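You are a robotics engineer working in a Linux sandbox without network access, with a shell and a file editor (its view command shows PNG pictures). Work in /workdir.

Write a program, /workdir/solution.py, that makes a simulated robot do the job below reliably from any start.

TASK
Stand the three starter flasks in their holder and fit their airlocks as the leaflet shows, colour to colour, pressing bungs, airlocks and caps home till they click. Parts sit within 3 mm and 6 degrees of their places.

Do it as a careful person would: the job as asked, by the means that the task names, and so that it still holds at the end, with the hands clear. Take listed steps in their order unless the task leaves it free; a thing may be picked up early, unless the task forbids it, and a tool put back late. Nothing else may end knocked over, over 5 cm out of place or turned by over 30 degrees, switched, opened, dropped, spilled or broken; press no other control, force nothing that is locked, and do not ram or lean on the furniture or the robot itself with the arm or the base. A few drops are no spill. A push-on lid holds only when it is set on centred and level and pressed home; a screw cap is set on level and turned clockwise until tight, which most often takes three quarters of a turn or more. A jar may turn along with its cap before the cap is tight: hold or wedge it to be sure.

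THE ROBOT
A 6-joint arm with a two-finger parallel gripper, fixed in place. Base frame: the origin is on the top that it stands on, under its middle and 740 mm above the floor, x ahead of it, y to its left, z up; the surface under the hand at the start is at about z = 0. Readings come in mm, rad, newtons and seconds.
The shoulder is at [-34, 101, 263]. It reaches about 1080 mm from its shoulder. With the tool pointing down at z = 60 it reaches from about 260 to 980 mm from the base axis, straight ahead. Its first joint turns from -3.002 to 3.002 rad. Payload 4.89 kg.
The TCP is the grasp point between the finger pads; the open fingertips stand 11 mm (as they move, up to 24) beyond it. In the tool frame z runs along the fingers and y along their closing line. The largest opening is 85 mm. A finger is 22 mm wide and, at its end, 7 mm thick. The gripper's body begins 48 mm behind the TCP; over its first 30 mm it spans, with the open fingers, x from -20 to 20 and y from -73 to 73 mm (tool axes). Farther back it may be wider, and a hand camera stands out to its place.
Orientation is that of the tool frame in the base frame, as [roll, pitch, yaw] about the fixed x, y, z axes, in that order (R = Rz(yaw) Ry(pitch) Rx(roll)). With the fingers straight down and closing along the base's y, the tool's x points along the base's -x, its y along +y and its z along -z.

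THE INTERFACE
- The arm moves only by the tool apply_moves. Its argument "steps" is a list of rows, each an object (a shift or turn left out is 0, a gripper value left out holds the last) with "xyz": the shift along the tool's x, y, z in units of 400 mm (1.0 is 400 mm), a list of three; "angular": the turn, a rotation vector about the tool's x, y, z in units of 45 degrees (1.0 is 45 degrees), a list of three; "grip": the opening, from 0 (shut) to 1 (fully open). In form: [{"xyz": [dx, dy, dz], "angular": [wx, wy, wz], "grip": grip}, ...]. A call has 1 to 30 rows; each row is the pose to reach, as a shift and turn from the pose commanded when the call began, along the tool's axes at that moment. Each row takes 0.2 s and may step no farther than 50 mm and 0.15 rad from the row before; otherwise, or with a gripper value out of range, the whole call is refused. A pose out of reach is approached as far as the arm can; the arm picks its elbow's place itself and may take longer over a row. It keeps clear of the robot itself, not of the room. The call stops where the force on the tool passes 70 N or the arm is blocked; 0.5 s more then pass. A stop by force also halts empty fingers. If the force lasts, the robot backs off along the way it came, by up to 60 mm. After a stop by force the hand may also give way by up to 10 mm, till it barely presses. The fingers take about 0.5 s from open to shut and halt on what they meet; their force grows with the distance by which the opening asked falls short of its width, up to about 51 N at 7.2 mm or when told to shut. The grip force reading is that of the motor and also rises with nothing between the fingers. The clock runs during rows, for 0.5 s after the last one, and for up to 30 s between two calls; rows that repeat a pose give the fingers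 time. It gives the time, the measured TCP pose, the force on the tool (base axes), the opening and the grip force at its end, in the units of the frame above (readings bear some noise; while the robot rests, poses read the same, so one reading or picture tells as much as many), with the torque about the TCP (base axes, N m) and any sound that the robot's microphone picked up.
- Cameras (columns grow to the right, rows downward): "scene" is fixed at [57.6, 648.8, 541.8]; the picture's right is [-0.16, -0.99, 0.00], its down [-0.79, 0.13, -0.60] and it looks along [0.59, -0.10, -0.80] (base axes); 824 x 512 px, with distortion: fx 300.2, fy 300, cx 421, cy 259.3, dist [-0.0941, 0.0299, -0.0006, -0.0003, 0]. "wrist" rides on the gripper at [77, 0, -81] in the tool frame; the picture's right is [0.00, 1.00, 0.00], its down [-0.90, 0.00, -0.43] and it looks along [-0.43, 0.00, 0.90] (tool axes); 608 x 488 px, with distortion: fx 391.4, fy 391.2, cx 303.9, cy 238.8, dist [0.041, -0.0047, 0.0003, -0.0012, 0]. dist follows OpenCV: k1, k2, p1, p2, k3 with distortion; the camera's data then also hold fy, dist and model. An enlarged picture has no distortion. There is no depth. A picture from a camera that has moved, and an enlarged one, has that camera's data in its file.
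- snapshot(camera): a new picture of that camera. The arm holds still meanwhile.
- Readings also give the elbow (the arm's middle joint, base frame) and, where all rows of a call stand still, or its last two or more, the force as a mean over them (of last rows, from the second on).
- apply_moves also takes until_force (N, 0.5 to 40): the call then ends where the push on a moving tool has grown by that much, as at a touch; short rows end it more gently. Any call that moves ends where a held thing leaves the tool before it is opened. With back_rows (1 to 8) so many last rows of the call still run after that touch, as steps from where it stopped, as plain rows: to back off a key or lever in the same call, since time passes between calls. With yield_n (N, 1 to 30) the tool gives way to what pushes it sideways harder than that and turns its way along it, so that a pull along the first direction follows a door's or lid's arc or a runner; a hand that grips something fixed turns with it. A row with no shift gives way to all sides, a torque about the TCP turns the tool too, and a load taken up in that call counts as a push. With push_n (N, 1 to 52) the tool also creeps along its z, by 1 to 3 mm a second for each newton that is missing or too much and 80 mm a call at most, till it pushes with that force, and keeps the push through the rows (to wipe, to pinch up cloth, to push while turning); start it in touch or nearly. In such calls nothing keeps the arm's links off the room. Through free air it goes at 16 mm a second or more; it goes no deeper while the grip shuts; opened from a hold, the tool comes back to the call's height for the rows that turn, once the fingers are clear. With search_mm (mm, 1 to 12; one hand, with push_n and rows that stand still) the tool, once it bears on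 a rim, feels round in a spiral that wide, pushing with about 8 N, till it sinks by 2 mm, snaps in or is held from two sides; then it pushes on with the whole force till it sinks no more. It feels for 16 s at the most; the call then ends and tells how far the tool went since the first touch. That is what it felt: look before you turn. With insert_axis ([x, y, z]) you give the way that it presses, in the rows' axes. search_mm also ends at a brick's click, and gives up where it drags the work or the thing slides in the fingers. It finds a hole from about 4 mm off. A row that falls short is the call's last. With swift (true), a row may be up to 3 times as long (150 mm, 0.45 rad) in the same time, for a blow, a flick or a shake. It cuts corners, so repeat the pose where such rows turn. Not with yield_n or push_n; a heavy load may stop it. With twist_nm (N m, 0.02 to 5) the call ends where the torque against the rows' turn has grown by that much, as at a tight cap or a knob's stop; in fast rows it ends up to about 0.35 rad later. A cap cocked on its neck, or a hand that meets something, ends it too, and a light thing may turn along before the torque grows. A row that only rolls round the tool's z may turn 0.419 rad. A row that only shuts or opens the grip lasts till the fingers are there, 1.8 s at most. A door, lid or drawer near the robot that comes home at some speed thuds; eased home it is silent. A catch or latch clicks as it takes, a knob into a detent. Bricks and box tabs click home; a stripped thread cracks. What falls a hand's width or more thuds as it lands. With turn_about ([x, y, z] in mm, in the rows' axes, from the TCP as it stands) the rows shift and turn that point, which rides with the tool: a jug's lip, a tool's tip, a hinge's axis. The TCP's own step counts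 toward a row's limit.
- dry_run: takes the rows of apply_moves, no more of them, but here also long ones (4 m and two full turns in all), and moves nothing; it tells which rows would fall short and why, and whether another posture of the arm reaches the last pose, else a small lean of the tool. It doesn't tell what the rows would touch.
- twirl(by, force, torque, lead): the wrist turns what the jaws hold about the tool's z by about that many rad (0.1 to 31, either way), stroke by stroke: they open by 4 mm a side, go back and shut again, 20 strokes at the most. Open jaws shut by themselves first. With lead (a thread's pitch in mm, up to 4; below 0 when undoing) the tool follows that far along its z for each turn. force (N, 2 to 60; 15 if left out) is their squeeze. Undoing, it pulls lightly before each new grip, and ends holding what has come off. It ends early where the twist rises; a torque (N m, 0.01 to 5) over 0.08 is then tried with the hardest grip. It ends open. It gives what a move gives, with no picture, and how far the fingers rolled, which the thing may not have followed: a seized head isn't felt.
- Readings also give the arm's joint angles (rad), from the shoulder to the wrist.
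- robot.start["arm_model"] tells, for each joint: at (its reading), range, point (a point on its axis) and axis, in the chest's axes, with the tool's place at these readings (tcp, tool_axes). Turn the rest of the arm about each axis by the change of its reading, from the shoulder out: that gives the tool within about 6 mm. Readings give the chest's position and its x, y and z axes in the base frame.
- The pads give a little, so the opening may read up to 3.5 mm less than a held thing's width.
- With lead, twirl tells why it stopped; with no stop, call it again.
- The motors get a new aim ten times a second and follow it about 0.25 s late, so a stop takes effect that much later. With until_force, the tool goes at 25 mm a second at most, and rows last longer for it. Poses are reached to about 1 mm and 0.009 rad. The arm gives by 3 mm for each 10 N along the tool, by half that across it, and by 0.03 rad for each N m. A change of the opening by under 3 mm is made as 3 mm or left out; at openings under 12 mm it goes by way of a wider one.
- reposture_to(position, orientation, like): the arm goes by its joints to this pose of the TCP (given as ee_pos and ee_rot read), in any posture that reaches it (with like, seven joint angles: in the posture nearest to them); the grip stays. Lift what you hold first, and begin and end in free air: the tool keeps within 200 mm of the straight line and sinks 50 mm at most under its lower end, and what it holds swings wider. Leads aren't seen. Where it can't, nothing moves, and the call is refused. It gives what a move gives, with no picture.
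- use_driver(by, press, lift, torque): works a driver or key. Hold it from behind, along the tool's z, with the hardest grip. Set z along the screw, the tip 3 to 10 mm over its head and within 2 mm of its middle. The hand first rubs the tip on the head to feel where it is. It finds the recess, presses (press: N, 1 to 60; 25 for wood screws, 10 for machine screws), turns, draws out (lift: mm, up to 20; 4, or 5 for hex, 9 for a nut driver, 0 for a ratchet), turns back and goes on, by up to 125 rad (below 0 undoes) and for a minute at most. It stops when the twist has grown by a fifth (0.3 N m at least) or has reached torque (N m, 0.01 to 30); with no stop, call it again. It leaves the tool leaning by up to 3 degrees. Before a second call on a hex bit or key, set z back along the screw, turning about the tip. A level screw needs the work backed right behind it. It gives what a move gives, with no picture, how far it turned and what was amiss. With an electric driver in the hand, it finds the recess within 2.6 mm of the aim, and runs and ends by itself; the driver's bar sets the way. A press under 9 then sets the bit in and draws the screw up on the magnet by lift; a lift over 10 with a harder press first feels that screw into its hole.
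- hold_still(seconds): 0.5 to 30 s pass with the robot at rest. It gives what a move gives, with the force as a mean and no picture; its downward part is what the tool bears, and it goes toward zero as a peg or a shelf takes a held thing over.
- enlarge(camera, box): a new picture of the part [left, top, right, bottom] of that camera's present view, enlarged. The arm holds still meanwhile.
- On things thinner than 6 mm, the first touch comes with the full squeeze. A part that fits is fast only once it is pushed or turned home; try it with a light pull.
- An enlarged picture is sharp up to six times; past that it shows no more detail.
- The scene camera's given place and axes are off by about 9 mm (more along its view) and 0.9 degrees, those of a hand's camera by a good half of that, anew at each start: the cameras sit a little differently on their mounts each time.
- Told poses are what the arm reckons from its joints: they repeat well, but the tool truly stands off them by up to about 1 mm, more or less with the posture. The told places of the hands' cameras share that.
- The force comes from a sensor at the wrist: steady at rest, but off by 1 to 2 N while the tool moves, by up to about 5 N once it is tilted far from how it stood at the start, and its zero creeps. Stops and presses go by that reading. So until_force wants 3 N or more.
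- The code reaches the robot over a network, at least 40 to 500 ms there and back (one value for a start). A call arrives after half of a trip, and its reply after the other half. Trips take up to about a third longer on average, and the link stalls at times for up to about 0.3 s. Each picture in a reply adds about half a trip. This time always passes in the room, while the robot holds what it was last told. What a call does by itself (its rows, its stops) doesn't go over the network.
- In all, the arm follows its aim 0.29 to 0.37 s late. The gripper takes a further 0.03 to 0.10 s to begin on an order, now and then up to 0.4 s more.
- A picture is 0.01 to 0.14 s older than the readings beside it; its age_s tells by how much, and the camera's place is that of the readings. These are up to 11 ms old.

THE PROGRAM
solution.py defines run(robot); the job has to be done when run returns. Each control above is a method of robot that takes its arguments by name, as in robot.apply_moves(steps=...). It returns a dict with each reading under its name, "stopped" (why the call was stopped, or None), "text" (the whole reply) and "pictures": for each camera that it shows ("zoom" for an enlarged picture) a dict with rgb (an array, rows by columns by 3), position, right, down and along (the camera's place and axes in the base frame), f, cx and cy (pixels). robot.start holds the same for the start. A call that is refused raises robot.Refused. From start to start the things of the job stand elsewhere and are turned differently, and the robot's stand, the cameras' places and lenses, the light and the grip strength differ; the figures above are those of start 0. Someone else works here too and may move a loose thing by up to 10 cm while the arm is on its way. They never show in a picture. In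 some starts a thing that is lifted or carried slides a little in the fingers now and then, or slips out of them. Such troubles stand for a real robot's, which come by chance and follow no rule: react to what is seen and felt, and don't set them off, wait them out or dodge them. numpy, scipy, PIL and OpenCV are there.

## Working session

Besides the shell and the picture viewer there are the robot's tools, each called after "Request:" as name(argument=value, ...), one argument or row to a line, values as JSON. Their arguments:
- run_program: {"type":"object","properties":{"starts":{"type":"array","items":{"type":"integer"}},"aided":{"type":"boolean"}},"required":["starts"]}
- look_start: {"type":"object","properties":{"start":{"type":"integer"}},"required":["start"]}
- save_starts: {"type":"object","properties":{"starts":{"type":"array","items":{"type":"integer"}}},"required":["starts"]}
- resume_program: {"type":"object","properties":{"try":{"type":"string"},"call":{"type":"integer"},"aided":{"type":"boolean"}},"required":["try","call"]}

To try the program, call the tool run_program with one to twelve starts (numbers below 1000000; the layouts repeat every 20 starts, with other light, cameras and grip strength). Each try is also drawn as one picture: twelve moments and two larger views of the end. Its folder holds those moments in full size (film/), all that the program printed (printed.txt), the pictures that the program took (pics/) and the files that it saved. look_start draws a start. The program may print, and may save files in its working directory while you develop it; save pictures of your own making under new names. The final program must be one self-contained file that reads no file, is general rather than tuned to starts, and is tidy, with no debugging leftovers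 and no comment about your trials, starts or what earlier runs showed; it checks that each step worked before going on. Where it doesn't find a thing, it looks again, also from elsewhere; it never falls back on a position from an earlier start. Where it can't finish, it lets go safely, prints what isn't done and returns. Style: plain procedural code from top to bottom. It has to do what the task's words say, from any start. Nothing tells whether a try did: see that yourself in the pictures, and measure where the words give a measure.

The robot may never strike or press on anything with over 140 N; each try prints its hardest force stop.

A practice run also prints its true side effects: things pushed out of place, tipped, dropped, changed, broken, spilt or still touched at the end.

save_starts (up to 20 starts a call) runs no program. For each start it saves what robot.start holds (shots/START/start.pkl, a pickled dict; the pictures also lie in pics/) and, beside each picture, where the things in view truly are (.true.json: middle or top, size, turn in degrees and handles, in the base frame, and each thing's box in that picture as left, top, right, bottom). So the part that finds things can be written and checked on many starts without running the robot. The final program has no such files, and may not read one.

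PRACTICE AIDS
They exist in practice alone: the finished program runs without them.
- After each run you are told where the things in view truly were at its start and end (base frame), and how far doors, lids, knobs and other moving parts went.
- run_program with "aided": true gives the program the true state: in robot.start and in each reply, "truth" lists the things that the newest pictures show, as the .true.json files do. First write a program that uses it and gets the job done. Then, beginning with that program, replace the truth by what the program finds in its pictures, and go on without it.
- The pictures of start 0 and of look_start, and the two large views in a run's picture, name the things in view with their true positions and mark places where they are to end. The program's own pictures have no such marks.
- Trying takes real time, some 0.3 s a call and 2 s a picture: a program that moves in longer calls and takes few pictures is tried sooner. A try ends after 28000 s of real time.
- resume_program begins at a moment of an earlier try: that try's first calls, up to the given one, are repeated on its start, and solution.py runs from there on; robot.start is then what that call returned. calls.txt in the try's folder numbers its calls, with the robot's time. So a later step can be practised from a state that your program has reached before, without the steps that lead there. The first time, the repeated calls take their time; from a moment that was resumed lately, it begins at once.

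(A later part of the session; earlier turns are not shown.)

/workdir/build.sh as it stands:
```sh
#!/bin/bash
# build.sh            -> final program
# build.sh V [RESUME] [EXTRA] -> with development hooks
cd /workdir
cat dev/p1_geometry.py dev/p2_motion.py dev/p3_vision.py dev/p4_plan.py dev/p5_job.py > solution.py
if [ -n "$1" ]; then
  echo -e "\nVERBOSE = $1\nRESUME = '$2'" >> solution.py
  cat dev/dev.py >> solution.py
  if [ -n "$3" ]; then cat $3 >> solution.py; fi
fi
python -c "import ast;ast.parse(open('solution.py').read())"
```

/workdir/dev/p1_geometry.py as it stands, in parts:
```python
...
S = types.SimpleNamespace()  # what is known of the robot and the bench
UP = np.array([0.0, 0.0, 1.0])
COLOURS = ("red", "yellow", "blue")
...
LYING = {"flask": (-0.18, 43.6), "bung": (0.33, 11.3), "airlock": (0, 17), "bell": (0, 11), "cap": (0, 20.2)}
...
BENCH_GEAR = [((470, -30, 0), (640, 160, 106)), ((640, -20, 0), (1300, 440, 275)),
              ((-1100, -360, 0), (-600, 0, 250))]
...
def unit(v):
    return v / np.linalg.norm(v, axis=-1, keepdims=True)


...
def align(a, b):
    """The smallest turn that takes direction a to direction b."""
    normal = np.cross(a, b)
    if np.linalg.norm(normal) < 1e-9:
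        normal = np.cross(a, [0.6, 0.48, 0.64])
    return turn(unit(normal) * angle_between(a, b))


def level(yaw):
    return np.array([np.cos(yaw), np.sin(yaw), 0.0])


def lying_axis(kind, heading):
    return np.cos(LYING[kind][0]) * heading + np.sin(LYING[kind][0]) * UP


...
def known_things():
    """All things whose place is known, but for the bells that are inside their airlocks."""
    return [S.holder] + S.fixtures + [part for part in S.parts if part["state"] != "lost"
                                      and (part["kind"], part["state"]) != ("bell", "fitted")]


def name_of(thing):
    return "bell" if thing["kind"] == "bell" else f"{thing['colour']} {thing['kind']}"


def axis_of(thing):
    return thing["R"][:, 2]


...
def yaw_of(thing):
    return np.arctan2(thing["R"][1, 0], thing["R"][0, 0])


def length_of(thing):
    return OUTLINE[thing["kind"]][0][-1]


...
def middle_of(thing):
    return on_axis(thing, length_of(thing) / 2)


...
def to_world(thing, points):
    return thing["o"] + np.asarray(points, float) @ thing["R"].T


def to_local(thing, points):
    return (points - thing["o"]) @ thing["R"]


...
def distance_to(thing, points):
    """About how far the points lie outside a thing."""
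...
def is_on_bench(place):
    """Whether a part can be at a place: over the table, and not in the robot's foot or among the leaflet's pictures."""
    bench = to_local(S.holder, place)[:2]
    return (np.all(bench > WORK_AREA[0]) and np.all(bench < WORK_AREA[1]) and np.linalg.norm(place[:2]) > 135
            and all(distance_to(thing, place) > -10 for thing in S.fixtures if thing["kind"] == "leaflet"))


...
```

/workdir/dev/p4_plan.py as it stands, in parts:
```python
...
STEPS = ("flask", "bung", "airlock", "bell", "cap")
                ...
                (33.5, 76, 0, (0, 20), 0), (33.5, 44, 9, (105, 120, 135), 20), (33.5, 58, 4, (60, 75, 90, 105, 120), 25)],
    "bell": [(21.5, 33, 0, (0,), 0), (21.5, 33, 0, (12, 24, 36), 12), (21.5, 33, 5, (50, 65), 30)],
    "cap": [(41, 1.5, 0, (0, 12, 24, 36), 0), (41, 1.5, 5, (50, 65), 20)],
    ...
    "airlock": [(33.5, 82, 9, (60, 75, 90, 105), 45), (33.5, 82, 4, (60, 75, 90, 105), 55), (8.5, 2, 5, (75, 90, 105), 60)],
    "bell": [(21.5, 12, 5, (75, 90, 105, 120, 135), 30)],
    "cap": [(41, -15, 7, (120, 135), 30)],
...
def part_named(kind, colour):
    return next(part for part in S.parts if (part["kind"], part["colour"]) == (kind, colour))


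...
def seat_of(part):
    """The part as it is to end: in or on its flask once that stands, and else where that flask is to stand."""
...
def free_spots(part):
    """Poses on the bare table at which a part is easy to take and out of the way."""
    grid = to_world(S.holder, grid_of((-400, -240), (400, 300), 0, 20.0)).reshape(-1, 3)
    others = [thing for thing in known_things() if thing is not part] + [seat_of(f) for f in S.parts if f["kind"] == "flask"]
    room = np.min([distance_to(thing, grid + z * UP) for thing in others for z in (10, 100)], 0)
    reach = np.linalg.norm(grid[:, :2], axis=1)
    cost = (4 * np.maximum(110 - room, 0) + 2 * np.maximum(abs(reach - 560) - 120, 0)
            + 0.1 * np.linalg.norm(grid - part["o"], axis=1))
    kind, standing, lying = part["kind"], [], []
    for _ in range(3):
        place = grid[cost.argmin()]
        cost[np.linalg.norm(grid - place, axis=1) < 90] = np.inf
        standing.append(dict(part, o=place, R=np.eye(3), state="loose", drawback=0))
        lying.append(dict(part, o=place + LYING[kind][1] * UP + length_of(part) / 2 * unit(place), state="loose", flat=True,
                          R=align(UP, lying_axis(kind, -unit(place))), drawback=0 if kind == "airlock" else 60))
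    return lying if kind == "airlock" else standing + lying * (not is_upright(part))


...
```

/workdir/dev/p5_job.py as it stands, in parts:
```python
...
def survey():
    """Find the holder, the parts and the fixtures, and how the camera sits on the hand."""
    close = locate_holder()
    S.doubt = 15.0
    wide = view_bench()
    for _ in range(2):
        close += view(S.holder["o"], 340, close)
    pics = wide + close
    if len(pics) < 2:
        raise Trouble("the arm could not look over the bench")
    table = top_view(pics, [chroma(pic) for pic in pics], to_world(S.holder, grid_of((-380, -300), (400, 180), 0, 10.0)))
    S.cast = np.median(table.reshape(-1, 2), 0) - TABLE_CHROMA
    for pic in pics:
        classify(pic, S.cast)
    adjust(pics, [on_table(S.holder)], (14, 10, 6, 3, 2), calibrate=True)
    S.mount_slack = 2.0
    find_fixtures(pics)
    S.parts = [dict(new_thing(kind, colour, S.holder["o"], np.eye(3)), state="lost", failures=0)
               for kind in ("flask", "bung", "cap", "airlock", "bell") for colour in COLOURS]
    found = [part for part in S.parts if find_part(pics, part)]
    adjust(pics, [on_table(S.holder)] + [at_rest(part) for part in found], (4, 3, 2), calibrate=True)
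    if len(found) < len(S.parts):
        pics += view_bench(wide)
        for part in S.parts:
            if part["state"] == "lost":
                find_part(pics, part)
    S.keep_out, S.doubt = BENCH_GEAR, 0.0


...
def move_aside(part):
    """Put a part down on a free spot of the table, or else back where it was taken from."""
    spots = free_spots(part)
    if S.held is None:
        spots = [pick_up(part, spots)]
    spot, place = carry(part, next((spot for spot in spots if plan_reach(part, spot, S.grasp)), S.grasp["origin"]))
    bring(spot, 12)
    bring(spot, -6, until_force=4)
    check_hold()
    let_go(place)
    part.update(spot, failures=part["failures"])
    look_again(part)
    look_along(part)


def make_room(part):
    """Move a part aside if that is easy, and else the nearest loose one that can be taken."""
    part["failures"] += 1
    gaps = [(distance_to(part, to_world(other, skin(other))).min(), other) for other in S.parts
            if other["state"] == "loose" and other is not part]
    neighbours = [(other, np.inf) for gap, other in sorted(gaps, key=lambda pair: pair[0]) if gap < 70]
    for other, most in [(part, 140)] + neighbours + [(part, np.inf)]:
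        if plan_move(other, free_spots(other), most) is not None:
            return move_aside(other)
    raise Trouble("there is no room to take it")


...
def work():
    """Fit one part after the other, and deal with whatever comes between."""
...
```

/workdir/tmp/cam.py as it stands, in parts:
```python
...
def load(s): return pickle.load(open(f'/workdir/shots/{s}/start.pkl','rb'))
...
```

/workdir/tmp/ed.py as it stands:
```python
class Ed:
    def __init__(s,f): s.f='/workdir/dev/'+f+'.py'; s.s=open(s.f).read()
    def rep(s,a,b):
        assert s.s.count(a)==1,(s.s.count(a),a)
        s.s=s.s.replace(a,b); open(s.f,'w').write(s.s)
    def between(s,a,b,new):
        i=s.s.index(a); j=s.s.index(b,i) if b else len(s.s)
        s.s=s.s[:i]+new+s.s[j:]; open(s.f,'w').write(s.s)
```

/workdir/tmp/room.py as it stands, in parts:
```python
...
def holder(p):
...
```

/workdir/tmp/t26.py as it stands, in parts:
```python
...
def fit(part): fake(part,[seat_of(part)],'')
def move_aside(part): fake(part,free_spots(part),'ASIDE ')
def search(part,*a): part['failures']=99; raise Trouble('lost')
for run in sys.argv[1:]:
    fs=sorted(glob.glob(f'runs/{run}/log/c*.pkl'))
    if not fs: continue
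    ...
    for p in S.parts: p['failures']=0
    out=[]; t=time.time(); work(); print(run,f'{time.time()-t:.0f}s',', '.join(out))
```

```bash
cd /workdir; cat dev/p3_vision.py | sed -n 300,540p
```

```text
def best_match(view, grid, pattern, radius, yaws):
    """The place and turn at which a pattern fits all layers of a top view best, and how well."""
    cell = np.linalg.norm(grid[1, 0] - grid[0, 0])
    x, y = np.mgrid[-int(radius / cell):int(radius / cell) + 1, -int(radius / cell):int(radius / cell) + 1] * cell
    best = (-np.inf,)
    for yaw in yaws:
        weights = pattern(x * np.cos(yaw) + y * np.sin(yaw), y * np.cos(yaw) - x * np.sin(yaw))
        fits = [cv2.filter2D(view[..., i], -1, w.astype(np.float32), borderType=cv2.BORDER_CONSTANT)
                for i, w in enumerate(weights)]
        fit = np.prod(np.maximum(fits, 0.02), 0) ** (1 / len(fits))
        if fit.max() > best[0]:
            best = fit.max(), grid[np.unravel_index(fit.argmax(), fit.shape)] * (1, 1, 0), yaw
    return best


def share(region):
    return region / max(region.sum(), 1)


def holder_pattern(x, y):
    weights = []
    for colour in COLOURS:
        radius, along = np.hypot(x - pocket_x(colour), y), abs(x - pocket_x(colour))
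        label = (along < 36) & (abs(y + 58) < 9)
        around = ((radius > 35) & (radius < 44)) | ((along < 50) & (abs(y + 79) < 6)) | ((abs(along - 50) < 7) & (abs(y + 58) < 9))
        weights.append((share(radius < 29) + share(label) - 2 * share(around)) / 2)
    return weights


def grid_of(low, high, z, cell):
    x, y = np.mgrid[low[0]:high[0]:cell, low[1]:high[1]:cell]
    return np.stack([x, y, 0 * x + z], -1)


def find_holder(pics, low=(-500, -1100), high=(1150, 1100), cell=6.0):
    grid = grid_of(low, high, 13, cell)
    tints = [np.clip(chroma(pic) @ [[1, -1.6, -0.9], [-1, 1, -0.9]] + (0, 0.1, 0), 0, 1) for pic in pics]
    view = top_view(pics, [tint.astype(np.float32) for tint in tints], grid)
    fit, place, yaw = best_match(view, grid, holder_pattern, 180, np.radians(np.arange(0, 360, 3)))
    return fit, new_thing("holder", None, place, turn(yaw * UP))


def stand_pattern(x, y):
    holes = [np.hypot(x - place, y) for place in (-66, 0, 66)]
    body, around = (abs(x) < 90) & (abs(y) < 26), (abs(x) < 105) & (abs(y) < 41)
    return [share((r > 8) & (r < 14)) - share(r < 4.5) for r in holes] + [2 * share(body) - 2 * share(around & ~body)]


def leaflet_pattern(x, y):
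    sheet = (abs(x) < LEAFLET_WIDTH / 2) & (y > 0) & (y < 45)
    before = (abs(x) < LEAFLET_WIDTH / 2) & (y < 0) & (y > -25)
    beside = (abs(abs(x) - LEAFLET_WIDTH / 2 - 20) < 20) & (y > 0) & (y < 45)
    return [share(sheet) - 0.7 * share(before) - 0.3 * share(beside)]


def find_fixtures(pics):
    """Find the leaflet and the airlock stand, which the hand has to keep clear of."""
    wood = [np.clip(np.log((pic["light"] + 1) / cv2.blur(pic["light"] + 1, (99, 99))), -0.7, 0.3)
            * (1 - pic["maps"].max(-1)) for pic in pics]
    searches = [("leaflet", 3, 5.0, [pic["maps"][..., GREY] for pic in pics], leaflet_pattern, 260, range(-30, 31, 2)),
                ("stand", STAND_SIZE[2], 2.5, [np.dstack([light] * 4) for light in wood], stand_pattern, 115, range(-90, 90, 3))]
    S.fixtures = []
    for kind, z, cell, images, pattern, radius, turns in searches:
        grid = to_world(S.holder, grid_of(*WORK_AREA, z, cell))
        fit, place, angle = best_match(top_view(pics, images, grid), grid, pattern, radius, np.radians(turns))
        if fit > 0.2:
            S.fixtures.append(new_thing(kind, None, place, turn((yaw_of(S.holder) + angle) * UP)))
            if kind == "leaflet":
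                adjust(pics, [on_table(S.fixtures[-1])], (14, 8, 4))


def on_table(thing, shift=12):
    return freedom([thing], thing["o"], np.eye(3), (shift, shift, 0), (0, 0, 0.1 * (thing["kind"] not in CONES)))


def at_rest(thing):
    """The ways in which a loose part may stand off its present pose."""
    axis = axis_of(thing)
    if abs(axis[2]) > 0.95 and (thing["kind"] == "airlock" or thing["kind"] == "flask" and thing["o"][2] > 3):
        return freedom([thing], middle_of(thing), np.eye(3), (12, 12, 3), (0.08, 0.08, 0))
    if abs(axis[2]) > 0.95:
        return on_table(thing)
    along = unit(axis * (1, 1, 0))
    tipped = thing["kind"] == "airlock" and not thing.get("flat")
    return freedom([thing], middle_of(thing), np.stack([along, np.cross(UP, along), UP], 1),
                   (12, 12, 6 * tipped), (0, 0.25 * tipped, 0.25))


def backdrop(pic, thing):
    """For each look: where a picture speaks for or against a thing, where else it shows the look, and what is open."""
    numbers, faces, looks = draw(pic, [other for other in known_things() if other is not thing])
    covering = np.array([False] + [face[0]["kind"] in CONES for face in faces] + [True])[numbers]
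    layers = {}
    for look in {look for _, look in faces_of(thing) if look < BARE}:
        taken = cv2.dilate((covering | (looks[numbers] == look) | (looks[numbers] == GLASS)).astype(np.uint8),
                           np.ones((3, 3))) > 0
        shown = pic["maps"][..., look]
        lettering = cv2.dilate(pic["maps"][..., GREY], np.ones((2, 2))) if thing["kind"] == "flask" else 0
        against = np.where(covering, 0, np.maximum(1 - shown - lettering, 0))
        against = against * (0.55 if thing["kind"] == "bell" else 1)  # its shaded side takes on the table's colour
        layers[look] = np.dstack([np.where(taken, 0, shown), against]).astype(np.float32)
    return layers


def match(pic, layers, thing, search):
    """How like a thing the picture is at the best shift within a search range, how much of it shows, and that shift."""
    faces = outlines(pic, [thing])
    if not faces:
        return 0, 0, np.zeros(2)
    every = np.vstack([face[2] for face in faces])
    low, high = np.floor(every.min(0)) - 10, np.ceil(every.max(0)) + 10
    if max(high - low) > 700:
        return 0, 0, np.zeros(2)
    expected = np.full((high - low).astype(int)[::-1], BARE, np.uint8)
    for _, look, outline, _ in faces:
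        fill(expected, outline - low, look)
    move = np.array([[1, 0, search - low[0]], [0, 1, search - low[1]]], float)
    fits, amounts = [], []
    for look, layer in layers.items():
        region = (expected == look).astype(np.uint8)
        rim = (cv2.dilate(region, np.ones((9, 9))) > cv2.dilate(region, np.ones((3, 3)))) & (expected != GLASS)
        patch = cv2.warpAffine(layer, move, tuple((high - low).astype(int) + 2 * search), flags=cv2.INTER_NEAREST)
        pro, contra, stray = (cv2.matchTemplate(patch[..., i], share(part).astype(np.float32), cv2.TM_CCORR)
                              for i, part in ((0, region), (1, region), (0, rim)))
        amounts.append(pro + contra)
        fits.append((pro - contra) / np.maximum(pro + contra, 0.4) - stray)
    fit = np.mean(fits, 0)
    at = np.unravel_index(fit.argmax(), fit.shape)
    return fit[at], np.mean(amounts, 0)[at], np.array(at[::-1]) - search


def hole_mismatch(pic, thing):
    """1 where a bung's top shows no hole or a cap's top shows one, else 0."""
    top = length_of(thing)
    if thing["kind"] not in ("bung", "cap") or angle_between(camera(pic)[0] - thing["o"], axis_of(thing)) > 0.9:
        return 0
    inner, outer = (sample(pic["light"], project(pic, to_world(thing, circle(r, top - 1, 12)))[None]) for r in (2.5, 12))
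    return float((np.percentile(inner, 30) < 0.72 * np.median(outer)) != (thing["kind"] == "bung"))


def tell_ends(pic, part):
    """A bell or a cap looks much the same either way round, but its hollow end is darker inside the rim than on it."""
    toward = unit(camera(pic)[0] - middle_of(part)) @ axis_of(part)
    if part["kind"] in ("bell", "cap") and abs(toward) > 0.6:
        radii = OUTLINE[part["kind"]][1][0] - np.arange(0, 8, 0.5)
        rings = project(pic, to_world(part, [circle(r, length_of(part) * (toward > 0), 24) for r in radii]))
        light, hidden = sample(pic["light"], rings), sample(hand_mask(pic).astype(np.float32), rings, 1)
        evenness = np.median(light[7:].min(0) / (light[:7].max(0) + 1))
        if hidden.mean() < 0.1 and (evenness < 0.86 if toward > 0 else evenness > 0.89):
            part.update(turned_round(part))


def likeness(pics, thing, backdrops=None):
    """How like a thing at its pose the pictures are, from -1 to 1, and how many full views of it they amount to."""
    total, amount = 0, 0
    for pic, layers in zip(pics, backdrops or [backdrop(pic, thing) for pic in pics]):
        fit, shown, _ = match(pic, layers, thing, 2)
        total, amount = total + shown * (fit - 0.5 * hole_mismatch(pic, thing)), amount + shown
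    return total / max(amount, 0.3), amount


def colour_shown(pic, part):
    """How much of what should be in sight of a part shows its colours, from 0 to 1; 1 if next to nothing is in sight."""
    numbers, faces, looks = draw(pic, known_things())
    own = np.array([False] + [face[0] is part and face[1] < BARE for face in faces] + [False])[numbers]
    own = cv2.erode(own.astype(np.uint8), np.ones((3, 3))) > 0
    return pic["maps"][own, looks[numbers[own]]].mean() if own.sum() > 150 else 1.0


def resting_poses(kind, place, fallen):
    """The ways in which a part may rest near a place: (its axis, the height of its lower end's middle)."""
    grounds = [0, POCKET_FLOOR + 2, HOLDER_TOP] if distance_to(S.holder, place * (1, 1, 0)) < 25 else [0]
    lying = [(lying_axis(kind, level(yaw)), LYING[kind][1]) for yaw in np.arange(24) * np.pi / 12]
    if kind == "airlock":
        poses = lying + [(-UP, 94)] * fallen
        if any(thing["kind"] == "stand" and distance_to(thing, place) < 25 for thing in S.fixtures):
            poses.append((UP, 8))
    else:
        poses = [(UP, 0)] + (lying + [(-UP, 32)] * (kind == "bung")) * fallen
    return [(axis, z + ground) for axis, z in poses for ground in (grounds if fallen or kind in ("flask", "airlock") else [0])]


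def find_part(pics, thing, near=None, fallen=False):
    """Look for a part in the pictures, everywhere or near a place; True if it was found, and then it has its pose."""
    kind = thing["kind"]
    mark = {"flask": 69, "bung": 24, "airlock": 42, "bell": 24, "cap": 8}[kind]  # the height of its coloured middle
    look = GREY if kind == "bell" else LOOKS.index(thing["colour"])
    backdrops = [backdrop(pic, thing) for pic in pics]
    guesses = []
    for pic, layers in zip(pics, backdrops):
        blobs = cv2.morphologyEx((layers[look][..., 0] > 0.5).astype(np.uint8), cv2.MORPH_OPEN, np.ones((2, 2)))
        _, _, stats, centres = cv2.connectedComponentsWithStats(cv2.dilate(blobs, np.ones((3, 3))))
        for (_, _, width, height, area), centre in zip(stats[1:], centres[1:]):
            place = at_height(pic, centre, mark if kind == "flask" else 20)
            scale = pic["f"][0] / np.linalg.norm(place - camera(pic)[0])
            if not 120 < area / scale ** 2 < 15000 or not is_on_bench(place):
                continue
            if near is not None and np.linalg.norm((place - near)[:2]) > 190:
                continue
            found = []
            for axis, z in resting_poses(kind, place, fallen):
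                guess = dict(thing, R=align(UP, axis), flat=False)
                guess["o"] = at_height(pic, centre, z + mark * axis[2]) - mark * axis
                search = int(max(width, height) / 2 + (20 if kind == "flask" else 4) * scale)
                fit, _, shift = match(pic, layers, guess, min(search, 90))
                guess["o"] = at_height(pic, centre + shift, z + mark * axis[2]) - mark * axis
                found.append((fit - 0.5 * hole_mismatch(pic, guess), guess))
            guesses += [(fit, guess) for fit, guess in sorted(found, key=lambda g: -g[0])[:3]
                        if fit > 0.05 and is_on_bench(middle_of(guess))]
    guesses = [guess for _, guess in sorted(guesses, key=lambda g: -g[0])[:24]]
    guesses.sort(key=lambda guess: -weigh(*likeness(pics, guess, backdrops)))
    best, before = (0.25, None), dict(thing)
    for guess in guesses[:3]:
        thing.update(guess)
        adjust(pics, [at_rest(thing)], (8, 4, 2))
        best = max(best, (weigh(*likeness(pics, thing, backdrops)), dict(thing)), key=lambda b: b[0])
    thing.update(best[1] or before)
    if best[1] is not None:
        thing["state"] = "loose"
        level_out(pics, thing)
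    return best[1] is not None


def weigh(fit, amount):
    return fit * amount / (amount + 0.3)


def level_out(pics, thing):
    """An airlock that all but lies flat on the table does lie flat."""
    if thing["kind"] == "airlock" and abs(axis_of(thing)[2]) < 0.1 and on_axis(thing, 64)[2] < 19.5:
        middle, axis = on_axis(thing, 64), unit(axis_of(thing) * (1, 1, 0))
        thing.update(o=np.r_[middle[:2], 17] - 64 * axis, R=align(UP, axis), flat=True)
        adjust(pics, [at_rest(thing)], (3, 2))
```

```bash
cd /workdir; python tmp/t26.py 051_start53; cat > tmp/t70.py <<'E'
exec(open('/workdir/tmp/lib.py').read())
import glob
fs=sorted(glob.glob('runs/051_start53/log/c*.pkl'))
S.faces={}; vars(S).update(pickle.load(open(fs[0],'rb'))); S.keep_out=BENCH_GEAR; S.doubt=0
print(S.holder['o'],np.degrees(yaw_of(S.holder)))
for p in S.parts: print(name_of(p),p['colour'],p['state'],middle_of(p),to_local(S.holder,middle_of(p)),axis_of(p))
for f in S.fixtures: print(f['kind'],f['o'],to_local(S.holder,f['o']),np.degrees(yaw_of(f)))
E
python tmp/t70.py; ls runs/051_start53; grep -v '^    ' runs/051_start53/full.txt | grep -i -A4 'bell' | head -60
```

```text
bell: there is no room to take it
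bell: lost
051_start53 20s bfl 11, yfl 19, rfl 6, bbu 0, ybu 1, rbu 6, bai 88(58,105:25+36+27), yai 12, rai 86(38,75:8+45+33), ybe 1, rbe 18, yca 3, rca 6
[ 489.41 -193.07    0.  ] -0.06296961476683795
red flask red loose [ 453.56 -373.37   70.  ] [ -35.65 -180.34   70.  ] [-0. -0.  1.]
yellow flask yellow loose [346.82 -57.95  70.  ] [-142.74  134.96   70.  ] [-0.  0.  1.]
blue flask blue loose [ 248.02 -245.46   70.  ] [-241.33  -52.65   70.  ] [-0. -0.  1.]
red bung red loose [ 678.61 -388.7    16.  ] [ 189.42 -195.43   16.  ] [-0. -0.  1.]
yellow bung yellow loose [ 822.54 -409.51   16.  ] [ 333.37 -216.08   16.  ] [-0. -0.  1.]
blue bung blue loose [ 726.64 -212.14   16.  ] [237.25 -18.81  16.  ] [-0.  0.  1.]
red cap red loose [ 662.08 -298.96    6.  ] [ 172.79 -105.7     6.  ] [-0.  0.  1.]
yellow cap yellow loose [ 778.45 -340.45    6.  ] [ 289.2  -147.06    6.  ] [-0.  0.  1.]
blue cap blue loose [840.87  58.31   6.  ] [351.19 251.77   6.  ] [-0. -0.  1.]
red airlock red loose [657.26 -45.08  17.  ] [167.69 148.17  17.  ] [ 0.6  0.8 -0. ]
yellow airlock yellow loose [ 690.38 -133.32   17.  ] [200.91  59.97  17.  ] [ 0.94 -0.33 -0.  ]
blue airlock blue loose [805.55 -89.84  17.  ] [316.03 103.57  17.  ] [ 0.99 -0.13 -0.  ]
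bell red loose [582.23 -58.97  21.  ] [ 92.68 134.2   21.  ] [-0. -0.  1.]
bell yellow loose [ 851.67 -165.1    21.  ] [362.23  28.37  21.  ] [-0.  0.  1.]
bell blue loose [  1.07 -99.45  21.  ] [-488.45   93.08   21.  ] [-0.  0.  1.]
leaflet [480.81  33.16   0.  ] [ -8.85 226.22   0.  ] -3.720323412046907
stand [794.7  -28.23   0.  ] [305.1  165.18   0.  ] -0.059674767119123784
calls.txt
film
film.png
full.txt
log
pics
printed.txt
solution.py
  plan: none for bell
  plan: none for bell
  plan: none for bell
  RECOVER bell 196 [ 423.  -273.9  175. ] 51.6
  SEARCH bell 196
  plan bell: lean -0 lowest 33 cost 0+0 open 39.5 away [-0. -0. 70.]
== fit bell blue call 214 t 362.9 cpu 50
  plan bell: lean -0 lowest 33 cost 0+0 open 39.5 away [-0. -0. 70.]
  look 216: moved 1.1 [bell est [ 860.3 -275.5   21. ] tilt 0.0 err [-0.7 -1.5 -0. ] true tilt 0 z [0.0, 42.0]]
  load 222: shift [ 1.3  0.1 -0.6] turn [ 0.1  0.  -0. ] [bell est [ 597.2 -193.8  259.9] tilt 0.3 err [ 0.2 -0.8  0.9] true tilt 0 z [238.0, 280.0]] [blue airlock est [ 596.7 -193.7  176.5] tilt 0.1 err [-0.3 -0.7 -0.5] true tilt 0 z [130.0, 224.0]]
  done NO CLICK [bell est [ 596.7 -193.7  184.5] tilt 0.1 err [ 0.7  0.3 -0.5] true tilt 0 z [164.0, 206.0]]
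  plan bell: lean -0 lowest 33 cost 0+0 open 39.5 away [-0.  0. 70.]
== fit bell yellow call 228 t 383.6 cpu 50
  plan bell: lean -0 lowest 33 cost 0+0 open 39.5 away [-0.  0. 70.]
  SEARCH bell 230
  look 234: moved inf [bell est [ 851.3 -165.6   21. ] tilt 0.0 err [-1.7 -1.6 -0. ] true tilt 0 z [0.0, 42.0]]
  plan bell: lean -0 lowest 33 cost 0+0 open 39.5 away [ 0. -0. 70.]
  SEARCH bell 236
  look 240: moved inf [bell est [ 851.1 -165.4   21. ] tilt 0.0 err [-1.9 -1.4 -0. ] true tilt 0 z [0.0, 42.0]]
  plan bell: lean -0 lowest 33 cost 0+0 open 39.5 away [ 0.  0. 70.]
  look 242: moved 1.3 [bell est [ 851.9 -164.4   21. ] tilt 0.0 err [-1.1 -0.4  0. ] true tilt 0 z [0.0, 42.0]]
  load 248: shift [ 1.3  0.1 -0.9] turn [-0.1  0.  -0. ] [bell est [ 501.9 -183.1  262.9] tilt 4.9 err [-0.1 -0.1  0.9] true tilt 5 z [240.0, 284.0]] [yellow airlock est [ 498.6 -185.8  178.8] tilt 4.9 err [-0.4 -0.8 -0.2] true tilt 5 z [131.0, 228.0]]
  done NO CLICK [bell est [ 499.1 -185.4  186.8] tilt 4.9 err [ 0.1 -0.4 -0.2] true tilt 5 z [165.0, 210.0]]
  plan bell: lean 12 lowest 33 cost 3+2 open 39.5 away [14.1  3.8 68.5]
== fit bell red call 254 t 415.7 cpu 52
  plan bell: lean 12 lowest 33 cost 3+2 open 39.5 away [14.1  3.8 68.5]
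  look 256: moved 0.7 [bell est [581.9 -59.6  21. ] tilt 0.0 err [-1.1 -0.6  0. ] true tilt 0 z [0.0, 42.0]]
  load 262: shift [ 1.3 -0.  -0.8] turn [-0.  -0.1 -0. ] [bell est [ 383.  -198.   260.6] tilt 0.5 err [ 0.  -1.   0.6] true tilt 0 z [239.0, 281.0]] [red airlock est [ 380.7 -194.4  177.1] tilt 0.1 err [-1.3 -0.4  0.1] true tilt 0 z [130.0, 224.0]]
  done NO CLICK [bell est [ 380.7 -194.4  185.1] tilt 0.1 err [-0.3  0.6  0.1] true tilt 0 z [164.0, 206.0]]
  plan blue cap: lean 12 lowest 1.5 cost 3+2 open 59.0 away [ -1.9 -14.4  68.5]
== fit blue cap blue call 268 t 434.7 cpu 53
  plan blue cap: lean 12 lowest 1.5 cost 3+2 open 59.0 away [ -1.9 -14.4  68.5]
  look 271: moved 0.7 [blue cap est [841.  59.   6.] tilt 0.0 err [-0.  0. -0.] true tilt 0 z [0.0, 12.0]]
```

```bash
cd /workdir; cat > tmp/t71.py <<'E'
# planning-only: one fallen part with all earlier steps fitted
exec(open('/workdir/tmp/t26.py').read().split('for run in sys.argv')[0])
rng=np.random.default_rng(int(sys.argv[1]))
def search(part,*a): part['failures']+=1; part['state']='loose'; out.append('search')
import builtins
for run in sys.argv[2:]:
    fs=sorted(glob.glob(f'runs/{run}/log/c*.pkl'))
    for kind,how in (('bell','down'),('bell','side'),('cap','down'),('bung','down'),('bung','side')):
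        S.faces={}; vars(S).update(pickle.load(open(fs[0],'rb'))); S.keep_out=BENCH_GEAR; S.doubt=0
        for p in S.parts: p['failures']=0
        for k in STEPS:
            for c in COLOURS:
                p=part_named(k,c)
                if STEPS.index(k)<STEPS.index(kind) or (k==kind and c!='red'): p.update(seat_of(p))
                elif k!=kind: p['failures']=99
        p=part_named(kind,'red'); p['state']='lost'
        while True:
            w=to_world(S.holder,(rng.uniform(-330,330),rng.uniform(-230,200),0))
            if is_on_bench(w) and min(distance_to(t,w+15*UP) for t in known_things())>25 and np.linalg.norm(w)>230: break
        if how=='down': p.update(o=w+length_of(p)*UP,R=align(UP,-UP))
        else:
            a=lying_axis(kind,level(rng.uniform(0,7))); p.update(o=w+LYING[kind][1]*UP,R=align(UP,a))
        p['state']='loose'
        out=[]; t=time.time()
        _p=print; print=lambda *a: out.append(str(a[0])[:40])
        work(); print=_p
        print(run,kind,how,to_local(S.holder,w)[:2].round(),f'r{np.linalg.norm(w):.0f}',f'{time.time()-t:.0f}s',p['state'],', '.join(out)[:260])
E
(python tmp/t71.py 1 051_start40 051_start41 051_start43 > tmp/o1.txt 2>&1 &  python tmp/t71.py 2 061_start67 061_start74 061_start77 > tmp/o2.txt 2>&1; wait); cat tmp/o1.txt tmp/o2.txt
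```

```text
051_start40 bell down [  8. 179.] r498 4s fitted ASIDE rbe 120(12,-135:65+44+11), rbe 250(33,-65:47+194+9)
051_start40 bell side [-235.  178.] r256 2s fitted ASIDE rbe 151(12,-90:54+97+0), rbe 120(33,-65:47+64+9)
051_start40 cap down [-51. 126.] r444 4s fitted ASIDE rca 121(-15,120:61+47+13), rca 57(1.5,-65:37+11+9)
051_start40 bung down [ 190. -100.] r740 3s fitted ASIDE bbe 0, ASIDE rbu 165(6,-135:65+59+40), rbu 39
051_start40 bung side [ -31. -172.] r586 1s fitted rbu 44
051_start41 bell down [-196. -117.] r965 4s fitted ASIDE rbe 101(12,120:61+28+11), ASIDE rbe 54(12,-90:54+0+0), rbe 128(33,65:47+72+9)
051_start41 bell side [ 165. -109.] r612 1s fitted rbe 78(33,65:47+22+9)
051_start41 cap down [-147. -161.] r911 2s fitted ASIDE rca 111(-15,120:61+42+8), rca 66(1.5,-65:37+20+9)
051_start41 bung down [310.  -8.] r513 12s loose ASIDE rai 0, ASIDE rca 5, ASIDE bai 2, ASIDE bca 5, ASIDE bca 5, ASIDE bca 5, ASIDE bca 5, ASIDE bca 5, ASIDE bca 5, ASIDE bca 5
051_start41 bung side [-254.   38.] r1055 2s fitted ASIDE rbu 106(6,-90:54+50+3), rbu 49
051_start43 bell down [ 75. 164.] r566 16s loose ASIDE rca 26, ASIDE rbe 119(12,-135:65+43+10), ASIDE rbe 54(12,-90:54+0+0), ASIDE rbe 54(12,-90:54+0+0), ASIDE rbe 54(12,-90:54+0+0), ASIDE rbe 54(12,-90:54+0+0), ASIDE rbe 54(12,-90:54+0+0), ASIDE rbe 54(12,-90:54+0+0), ASIDE rbe 54(12,-90:54+0+0), ASIDE rbe 
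051_start43 bell side [-304.   -3.] r270 14s loose ASIDE rbe 79(12,-120:61+14+4), ASIDE rbe 54(12,-90:54+0+0), ASIDE rbe 54(12,-90:54+0+0), ASIDE rbe 54(12,-90:54+0+0), ASIDE rbe 54(12,-90:54+0+0), ASIDE rbe 54(12,-90:54+0+0), ASIDE rbe 54(12,-90:54+0+0), ASIDE rbe 54(12,-90:54+0+0), ASIDE rbe 54(12,-90:54+0+0
051_start43 cap down [-289.   46.] r249 2s fitted ASIDE rca 113(-15,120:61+42+10), rca 78(1.5,-65:37+32+9)
051_start43 bung down [233.  25.] r742 4s fitted ASIDE rbe 0, ASIDE rbu 173(6,-135:65+67+40), rbu 47
051_start43 bung side [-158.  131.] r338 1s fitted rbu 49
061_start67 bell down [-157. -102.] r454 4s fitted ASIDE rbe 115(12,120:61+28+25), ASIDE rbe 54(12,-90:54+0+0), rbe 105(33,-65:47+49+9)
061_start67 bell side [ 207. -190.] r818 1s fitted rbe 114(33,-65:47+58+9)
061_start67 cap down [ 151. -149.] r750 2s fitted ASIDE rca 124(-15,120:61+42+21), rca 50
061_start67 bung down [-294. -112.] r354 3s fitted ASIDE rbu 165(6,-135:65+59+40), rbu 51(22,-65:37+5+9)
061_start67 bung side [-231.  -44.] r361 1s fitted rbu 54(22,-80:41+2+11)
061_start74 bell down [309.  64.] r853 4s fitted ASIDE rca 13, ASIDE rbe 111(12,120:61+28+21), ASIDE rbe 54(12,-90:54+0+0), rbe 135(33,-65:47+79+9)
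061_start74 bell side [ -72. -149.] r553 2s fitted ASIDE rbe 54(12,-90:54+1+0), rbe 106(33,-65:47+50+9)
061_start74 cap down [  7. 153.] r548 3s fitted ASIDE rca 119(-15,120:61+44+14), rca 67(1.5,-65:37+21+9)
061_start74 bung down [182. -93.] r760 4s fitted ASIDE bbe 0, ASIDE yai 0, ASIDE rbu 165(6,-135:65+59+40), rbu 53(22,-80:41+1+11)
061_start74 bung side [280. -28.] r838 1s fitted rbu 43
061_start77 bell down [-259. -185.] r432 4s fitted ASIDE rbe 117(12,120:61+28+27), ASIDE rbe 54(12,-75:50+2+2), ASIDE rbe 54(12,-75:50+2+2), rbe 138(33,-65:47+82+9)
061_start77 bell side [-197.  150.] r343 2s fitted ASIDE rbe 62(12,-105:57+2+2), rbe 102(33,-65:47+45+9)
061_start77 cap down [230.  47.] r776 2s fitted ASIDE rca 123(-15,120:61+49+13), rca 55(1.5,-65:37+9+9)
061_start77 bung down [-187. -187.] r483 3s fitted ASIDE rbu 165(6,-135:65+59+40), rbu 47
061_start77 bung side [-305.   72.] r246 1s fitted rbu 45
```

```bash
cd /workdir; python - <<'E'
exec(open('tmp/ed.py').read())
e=Ed('p4_plan')
e.rep('(21.5, 33, 5, (50, 65), 30)]','(21.5, 31, 3.5, (50, 65), 30)]')
e.rep('"bell": [(21.5, 12, 5, (75, 90, 105, 120, 135), 30)],','"bell": [(21.5, 22, 3.5, (50, 65), 10), (21.5, 12, 5, (75, 90, 105, 120, 135), 30)],')
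e.rep('''R=align(UP, lying_axis(kind, -unit(place))), drawback=0 if kind == "airlock" else 60))''','''R=align(UP, lying_axis(kind, -unit(place))), drawback=60 * part["moves"] * (kind != "airlock")))''')
e=Ed('p5_job')
e.rep('state="lost", failures=0)','state="lost", failures=0, moves=0)')
e.rep('''    part.update(spot, failures=part["failures"])
''','''    part.update(spot, failures=part["failures"], moves=part["moves"] + 1)
''')
e.rep('''if other["state"] == "loose" and other is not part]
    neighbours''','''if other["state"] == "loose" and other is not part and other["moves"] < 2]
    neighbours''')
e=Ed('p4_plan')
e.rep('drawback=60 * part["moves"] * (kind != "airlock")))','drawback=0 if kind == "airlock" else 60 + 60 * part["moves"]))')
E
sed -i "s/p\['failures'\]=0/p['failures']=p['moves']=0/" tmp/t26.py tmp/t71.py
sed -i "s/def move_aside(part): fake(part,free_spots(part),'ASIDE ')/def move_aside(part): m=part['moves']; fake(part,free_spots(part),'ASIDE '); part['moves']=m+1/" tmp/t26.py
(python tmp/t71.py 1 051_start40 051_start41 051_start43 > tmp/o1.txt 2>&1 &  python tmp/t71.py 2 061_start67 061_start74 061_start77 > tmp/o2.txt 2>&1; wait); cat tmp/o1.txt tmp/o2.txt
```

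```text
051_start40 bell down [  8. 179.] r498 4s fitted ASIDE rbe 120(12,-135:65+44+11), rbe 151(31,-65:47+95+9)
051_start40 bell side [-235.  178.] r256 2s fitted ASIDE rbe 151(12,-90:54+97+0), rbe 77(31,-65:47+21+9)
051_start40 cap down [-51. 126.] r444 3s fitted ASIDE rca 121(-15,120:61+47+13), rca 57(1.5,-65:37+11+9)
051_start40 bung down [ 190. -100.] r740 3s fitted ASIDE bbe 0, ASIDE rbu 165(6,-135:65+59+40), rbu 39
051_start40 bung side [ -31. -172.] r586 1s fitted rbu 44
051_start41 bell down [-196. -117.] r965 4s fitted ASIDE rbe 101(12,120:61+28+11), ASIDE rbe 54(12,-90:54+0+0), rbe 95(31,-65:47+39+9)
051_start41 bell side [ 165. -109.] r612 1s fitted rbe 61(31,-65:47+4+9)
051_start41 cap down [-147. -161.] r911 2s fitted ASIDE rca 111(-15,120:61+42+8), rca 66(1.5,-65:37+20+9)
051_start41 bung down [310.  -8.] r513 8s lost ASIDE rai 0, ASIDE rca 5, ASIDE bai 2, ASIDE bca 5, ASIDE bca 5, red bung: there is no room to take it, search, red bung: there is no room to take it
051_start41 bung side [-254.   38.] r1055 2s fitted ASIDE rbu 106(6,-90:54+50+3), rbu 49
051_start43 bell down [ 75. 164.] r566 6s fitted ASIDE rca 26, ASIDE rbe 119(12,-135:65+43+10), rbe 141(31,-65:47+85+9)
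051_start43 bell side [-304.   -3.] r270 4s fitted ASIDE rbe 79(12,-120:61+14+4), ASIDE rbe 90(22,-65:27+47+16), rbe 0
051_start43 cap down [-289.   46.] r249 2s fitted ASIDE rca 113(-15,120:61+42+10), rca 78(1.5,-65:37+32+9)
051_start43 bung down [233.  25.] r742 3s fitted ASIDE rbe 0, ASIDE rbu 173(6,-135:65+67+40), rbu 47
051_start43 bung side [-158.  131.] r338 1s fitted rbu 49
061_start67 bell down [-157. -102.] r454 5s fitted ASIDE rbe 115(12,120:61+28+25), ASIDE rbe 54(12,-90:54+0+0), rbe 64(31,-65:47+8+9)
061_start67 bell side [ 207. -190.] r818 1s fitted rbe 93(31,-65:47+37+9)
061_start67 cap down [ 151. -149.] r750 2s fitted ASIDE rca 124(-15,120:61+42+21), rca 50
061_start67 bung down [-294. -112.] r354 3s fitted ASIDE rbu 165(6,-135:65+59+40), rbu 51(22,-65:37+5+9)
061_start67 bung side [-231.  -44.] r361 1s fitted rbu 54(22,-80:41+2+11)
061_start74 bell down [309.  64.] r853 3s fitted ASIDE rca 13, ASIDE rbe 111(12,120:61+28+21), rbe 110(31,-65:47+54+9)
061_start74 bell side [ -72. -149.] r553 2s fitted ASIDE rbe 54(12,-90:54+1+0), rbe 90(31,-65:47+34+9)
061_start74 cap down [  7. 153.] r548 3s fitted ASIDE rca 119(-15,120:61+44+14), rca 67(1.5,-65:37+21+9)
061_start74 bung down [182. -93.] r760 4s fitted ASIDE bbe 0, ASIDE yai 0, ASIDE rbu 165(6,-135:65+59+40), rbu 53(22,-80:41+1+11)
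061_start74 bung side [280. -28.] r838 1s fitted rbu 43
061_start77 bell down [-259. -185.] r432 3s fitted ASIDE rbe 117(12,120:61+28+27), rbe 83(31,-65:47+27+9)
061_start77 bell side [-197.  150.] r343 4s fitted ASIDE rbe 62(12,-105:57+2+2), rbe 77(31,-65:47+21+9)
061_start77 cap down [230.  47.] r776 2s fitted ASIDE rca 123(-15,120:61+49+13), rca 55(1.5,-65:37+9+9)
061_start77 bung down [-187. -187.] r483 3s fitted ASIDE rbu 165(6,-135:65+59+40), rbu 47
061_start77 bung side [-305.   72.] r246 1s fitted rbu 45
```

```bash
cd /workdir; cp -r dev tmp/dev_backup_5; ./build.sh 0; cat tmp/x_drop.py
```

```text
def work():
    rng = np.random.default_rng(int(abs(S.holder['o'][0] * 1000)) % 9973)
    for kind, colour in [('cap', c) for c in COLOURS] + [('bell', c) for c in COLOURS] + [('bung', c) for c in COLOURS[:2]]:
        part = part_named(kind, colour)
        if part['state'] != 'loose': continue
        try:
            spot = free_spots(part)[0]
            tilts = {'cap': (150, 140, 130, 120), 'bell': (70, 50), 'bung': (90, 70)}[kind]
            if kind != 'cap' and colour == 'red': tilts = (150, 135, 120) + tilts
            for tilt in np.radians(tilts):
                goals = []
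                for yaw in np.arange(6) * np.pi / 3 + rng.uniform(0, 1):
                    a = np.cos(tilt) * UP + np.sin(tilt) * level(yaw)
                    goals.append(dict(part, o=spot['o'] + (60 + 30 * (tilt > 2)) * UP, R=align(UP, a), state='loose', drawback=0))
                if plan_move(part, goals) is not None: break
            else:
                say(0, 'no plan', name_of(part)); continue
            goal = pick_up(part, goals)
            pose, place = carry(part, goal)
            if kind == 'cap': bring(pose, 0)
            let_go(place)
            say(1, 'DROPPED', kind, colour, D.calls, round(np.degrees(tilt)))
            search(part)
            say(1, 'FOUND', D.calls, err(part), 'axis', axis_of(part))
            pics = []
            for d in (200, 200):
                pics += view(middle_of(part), d, pics, axis_of(part))
                say(1, 'ENDVIEW', kind, colour, D.calls)
        except FAULTS as t:
            say(1, 'trouble', name_of(part), t)
            recover(part)
            if S.held is not None: return
def finish(): pass
```

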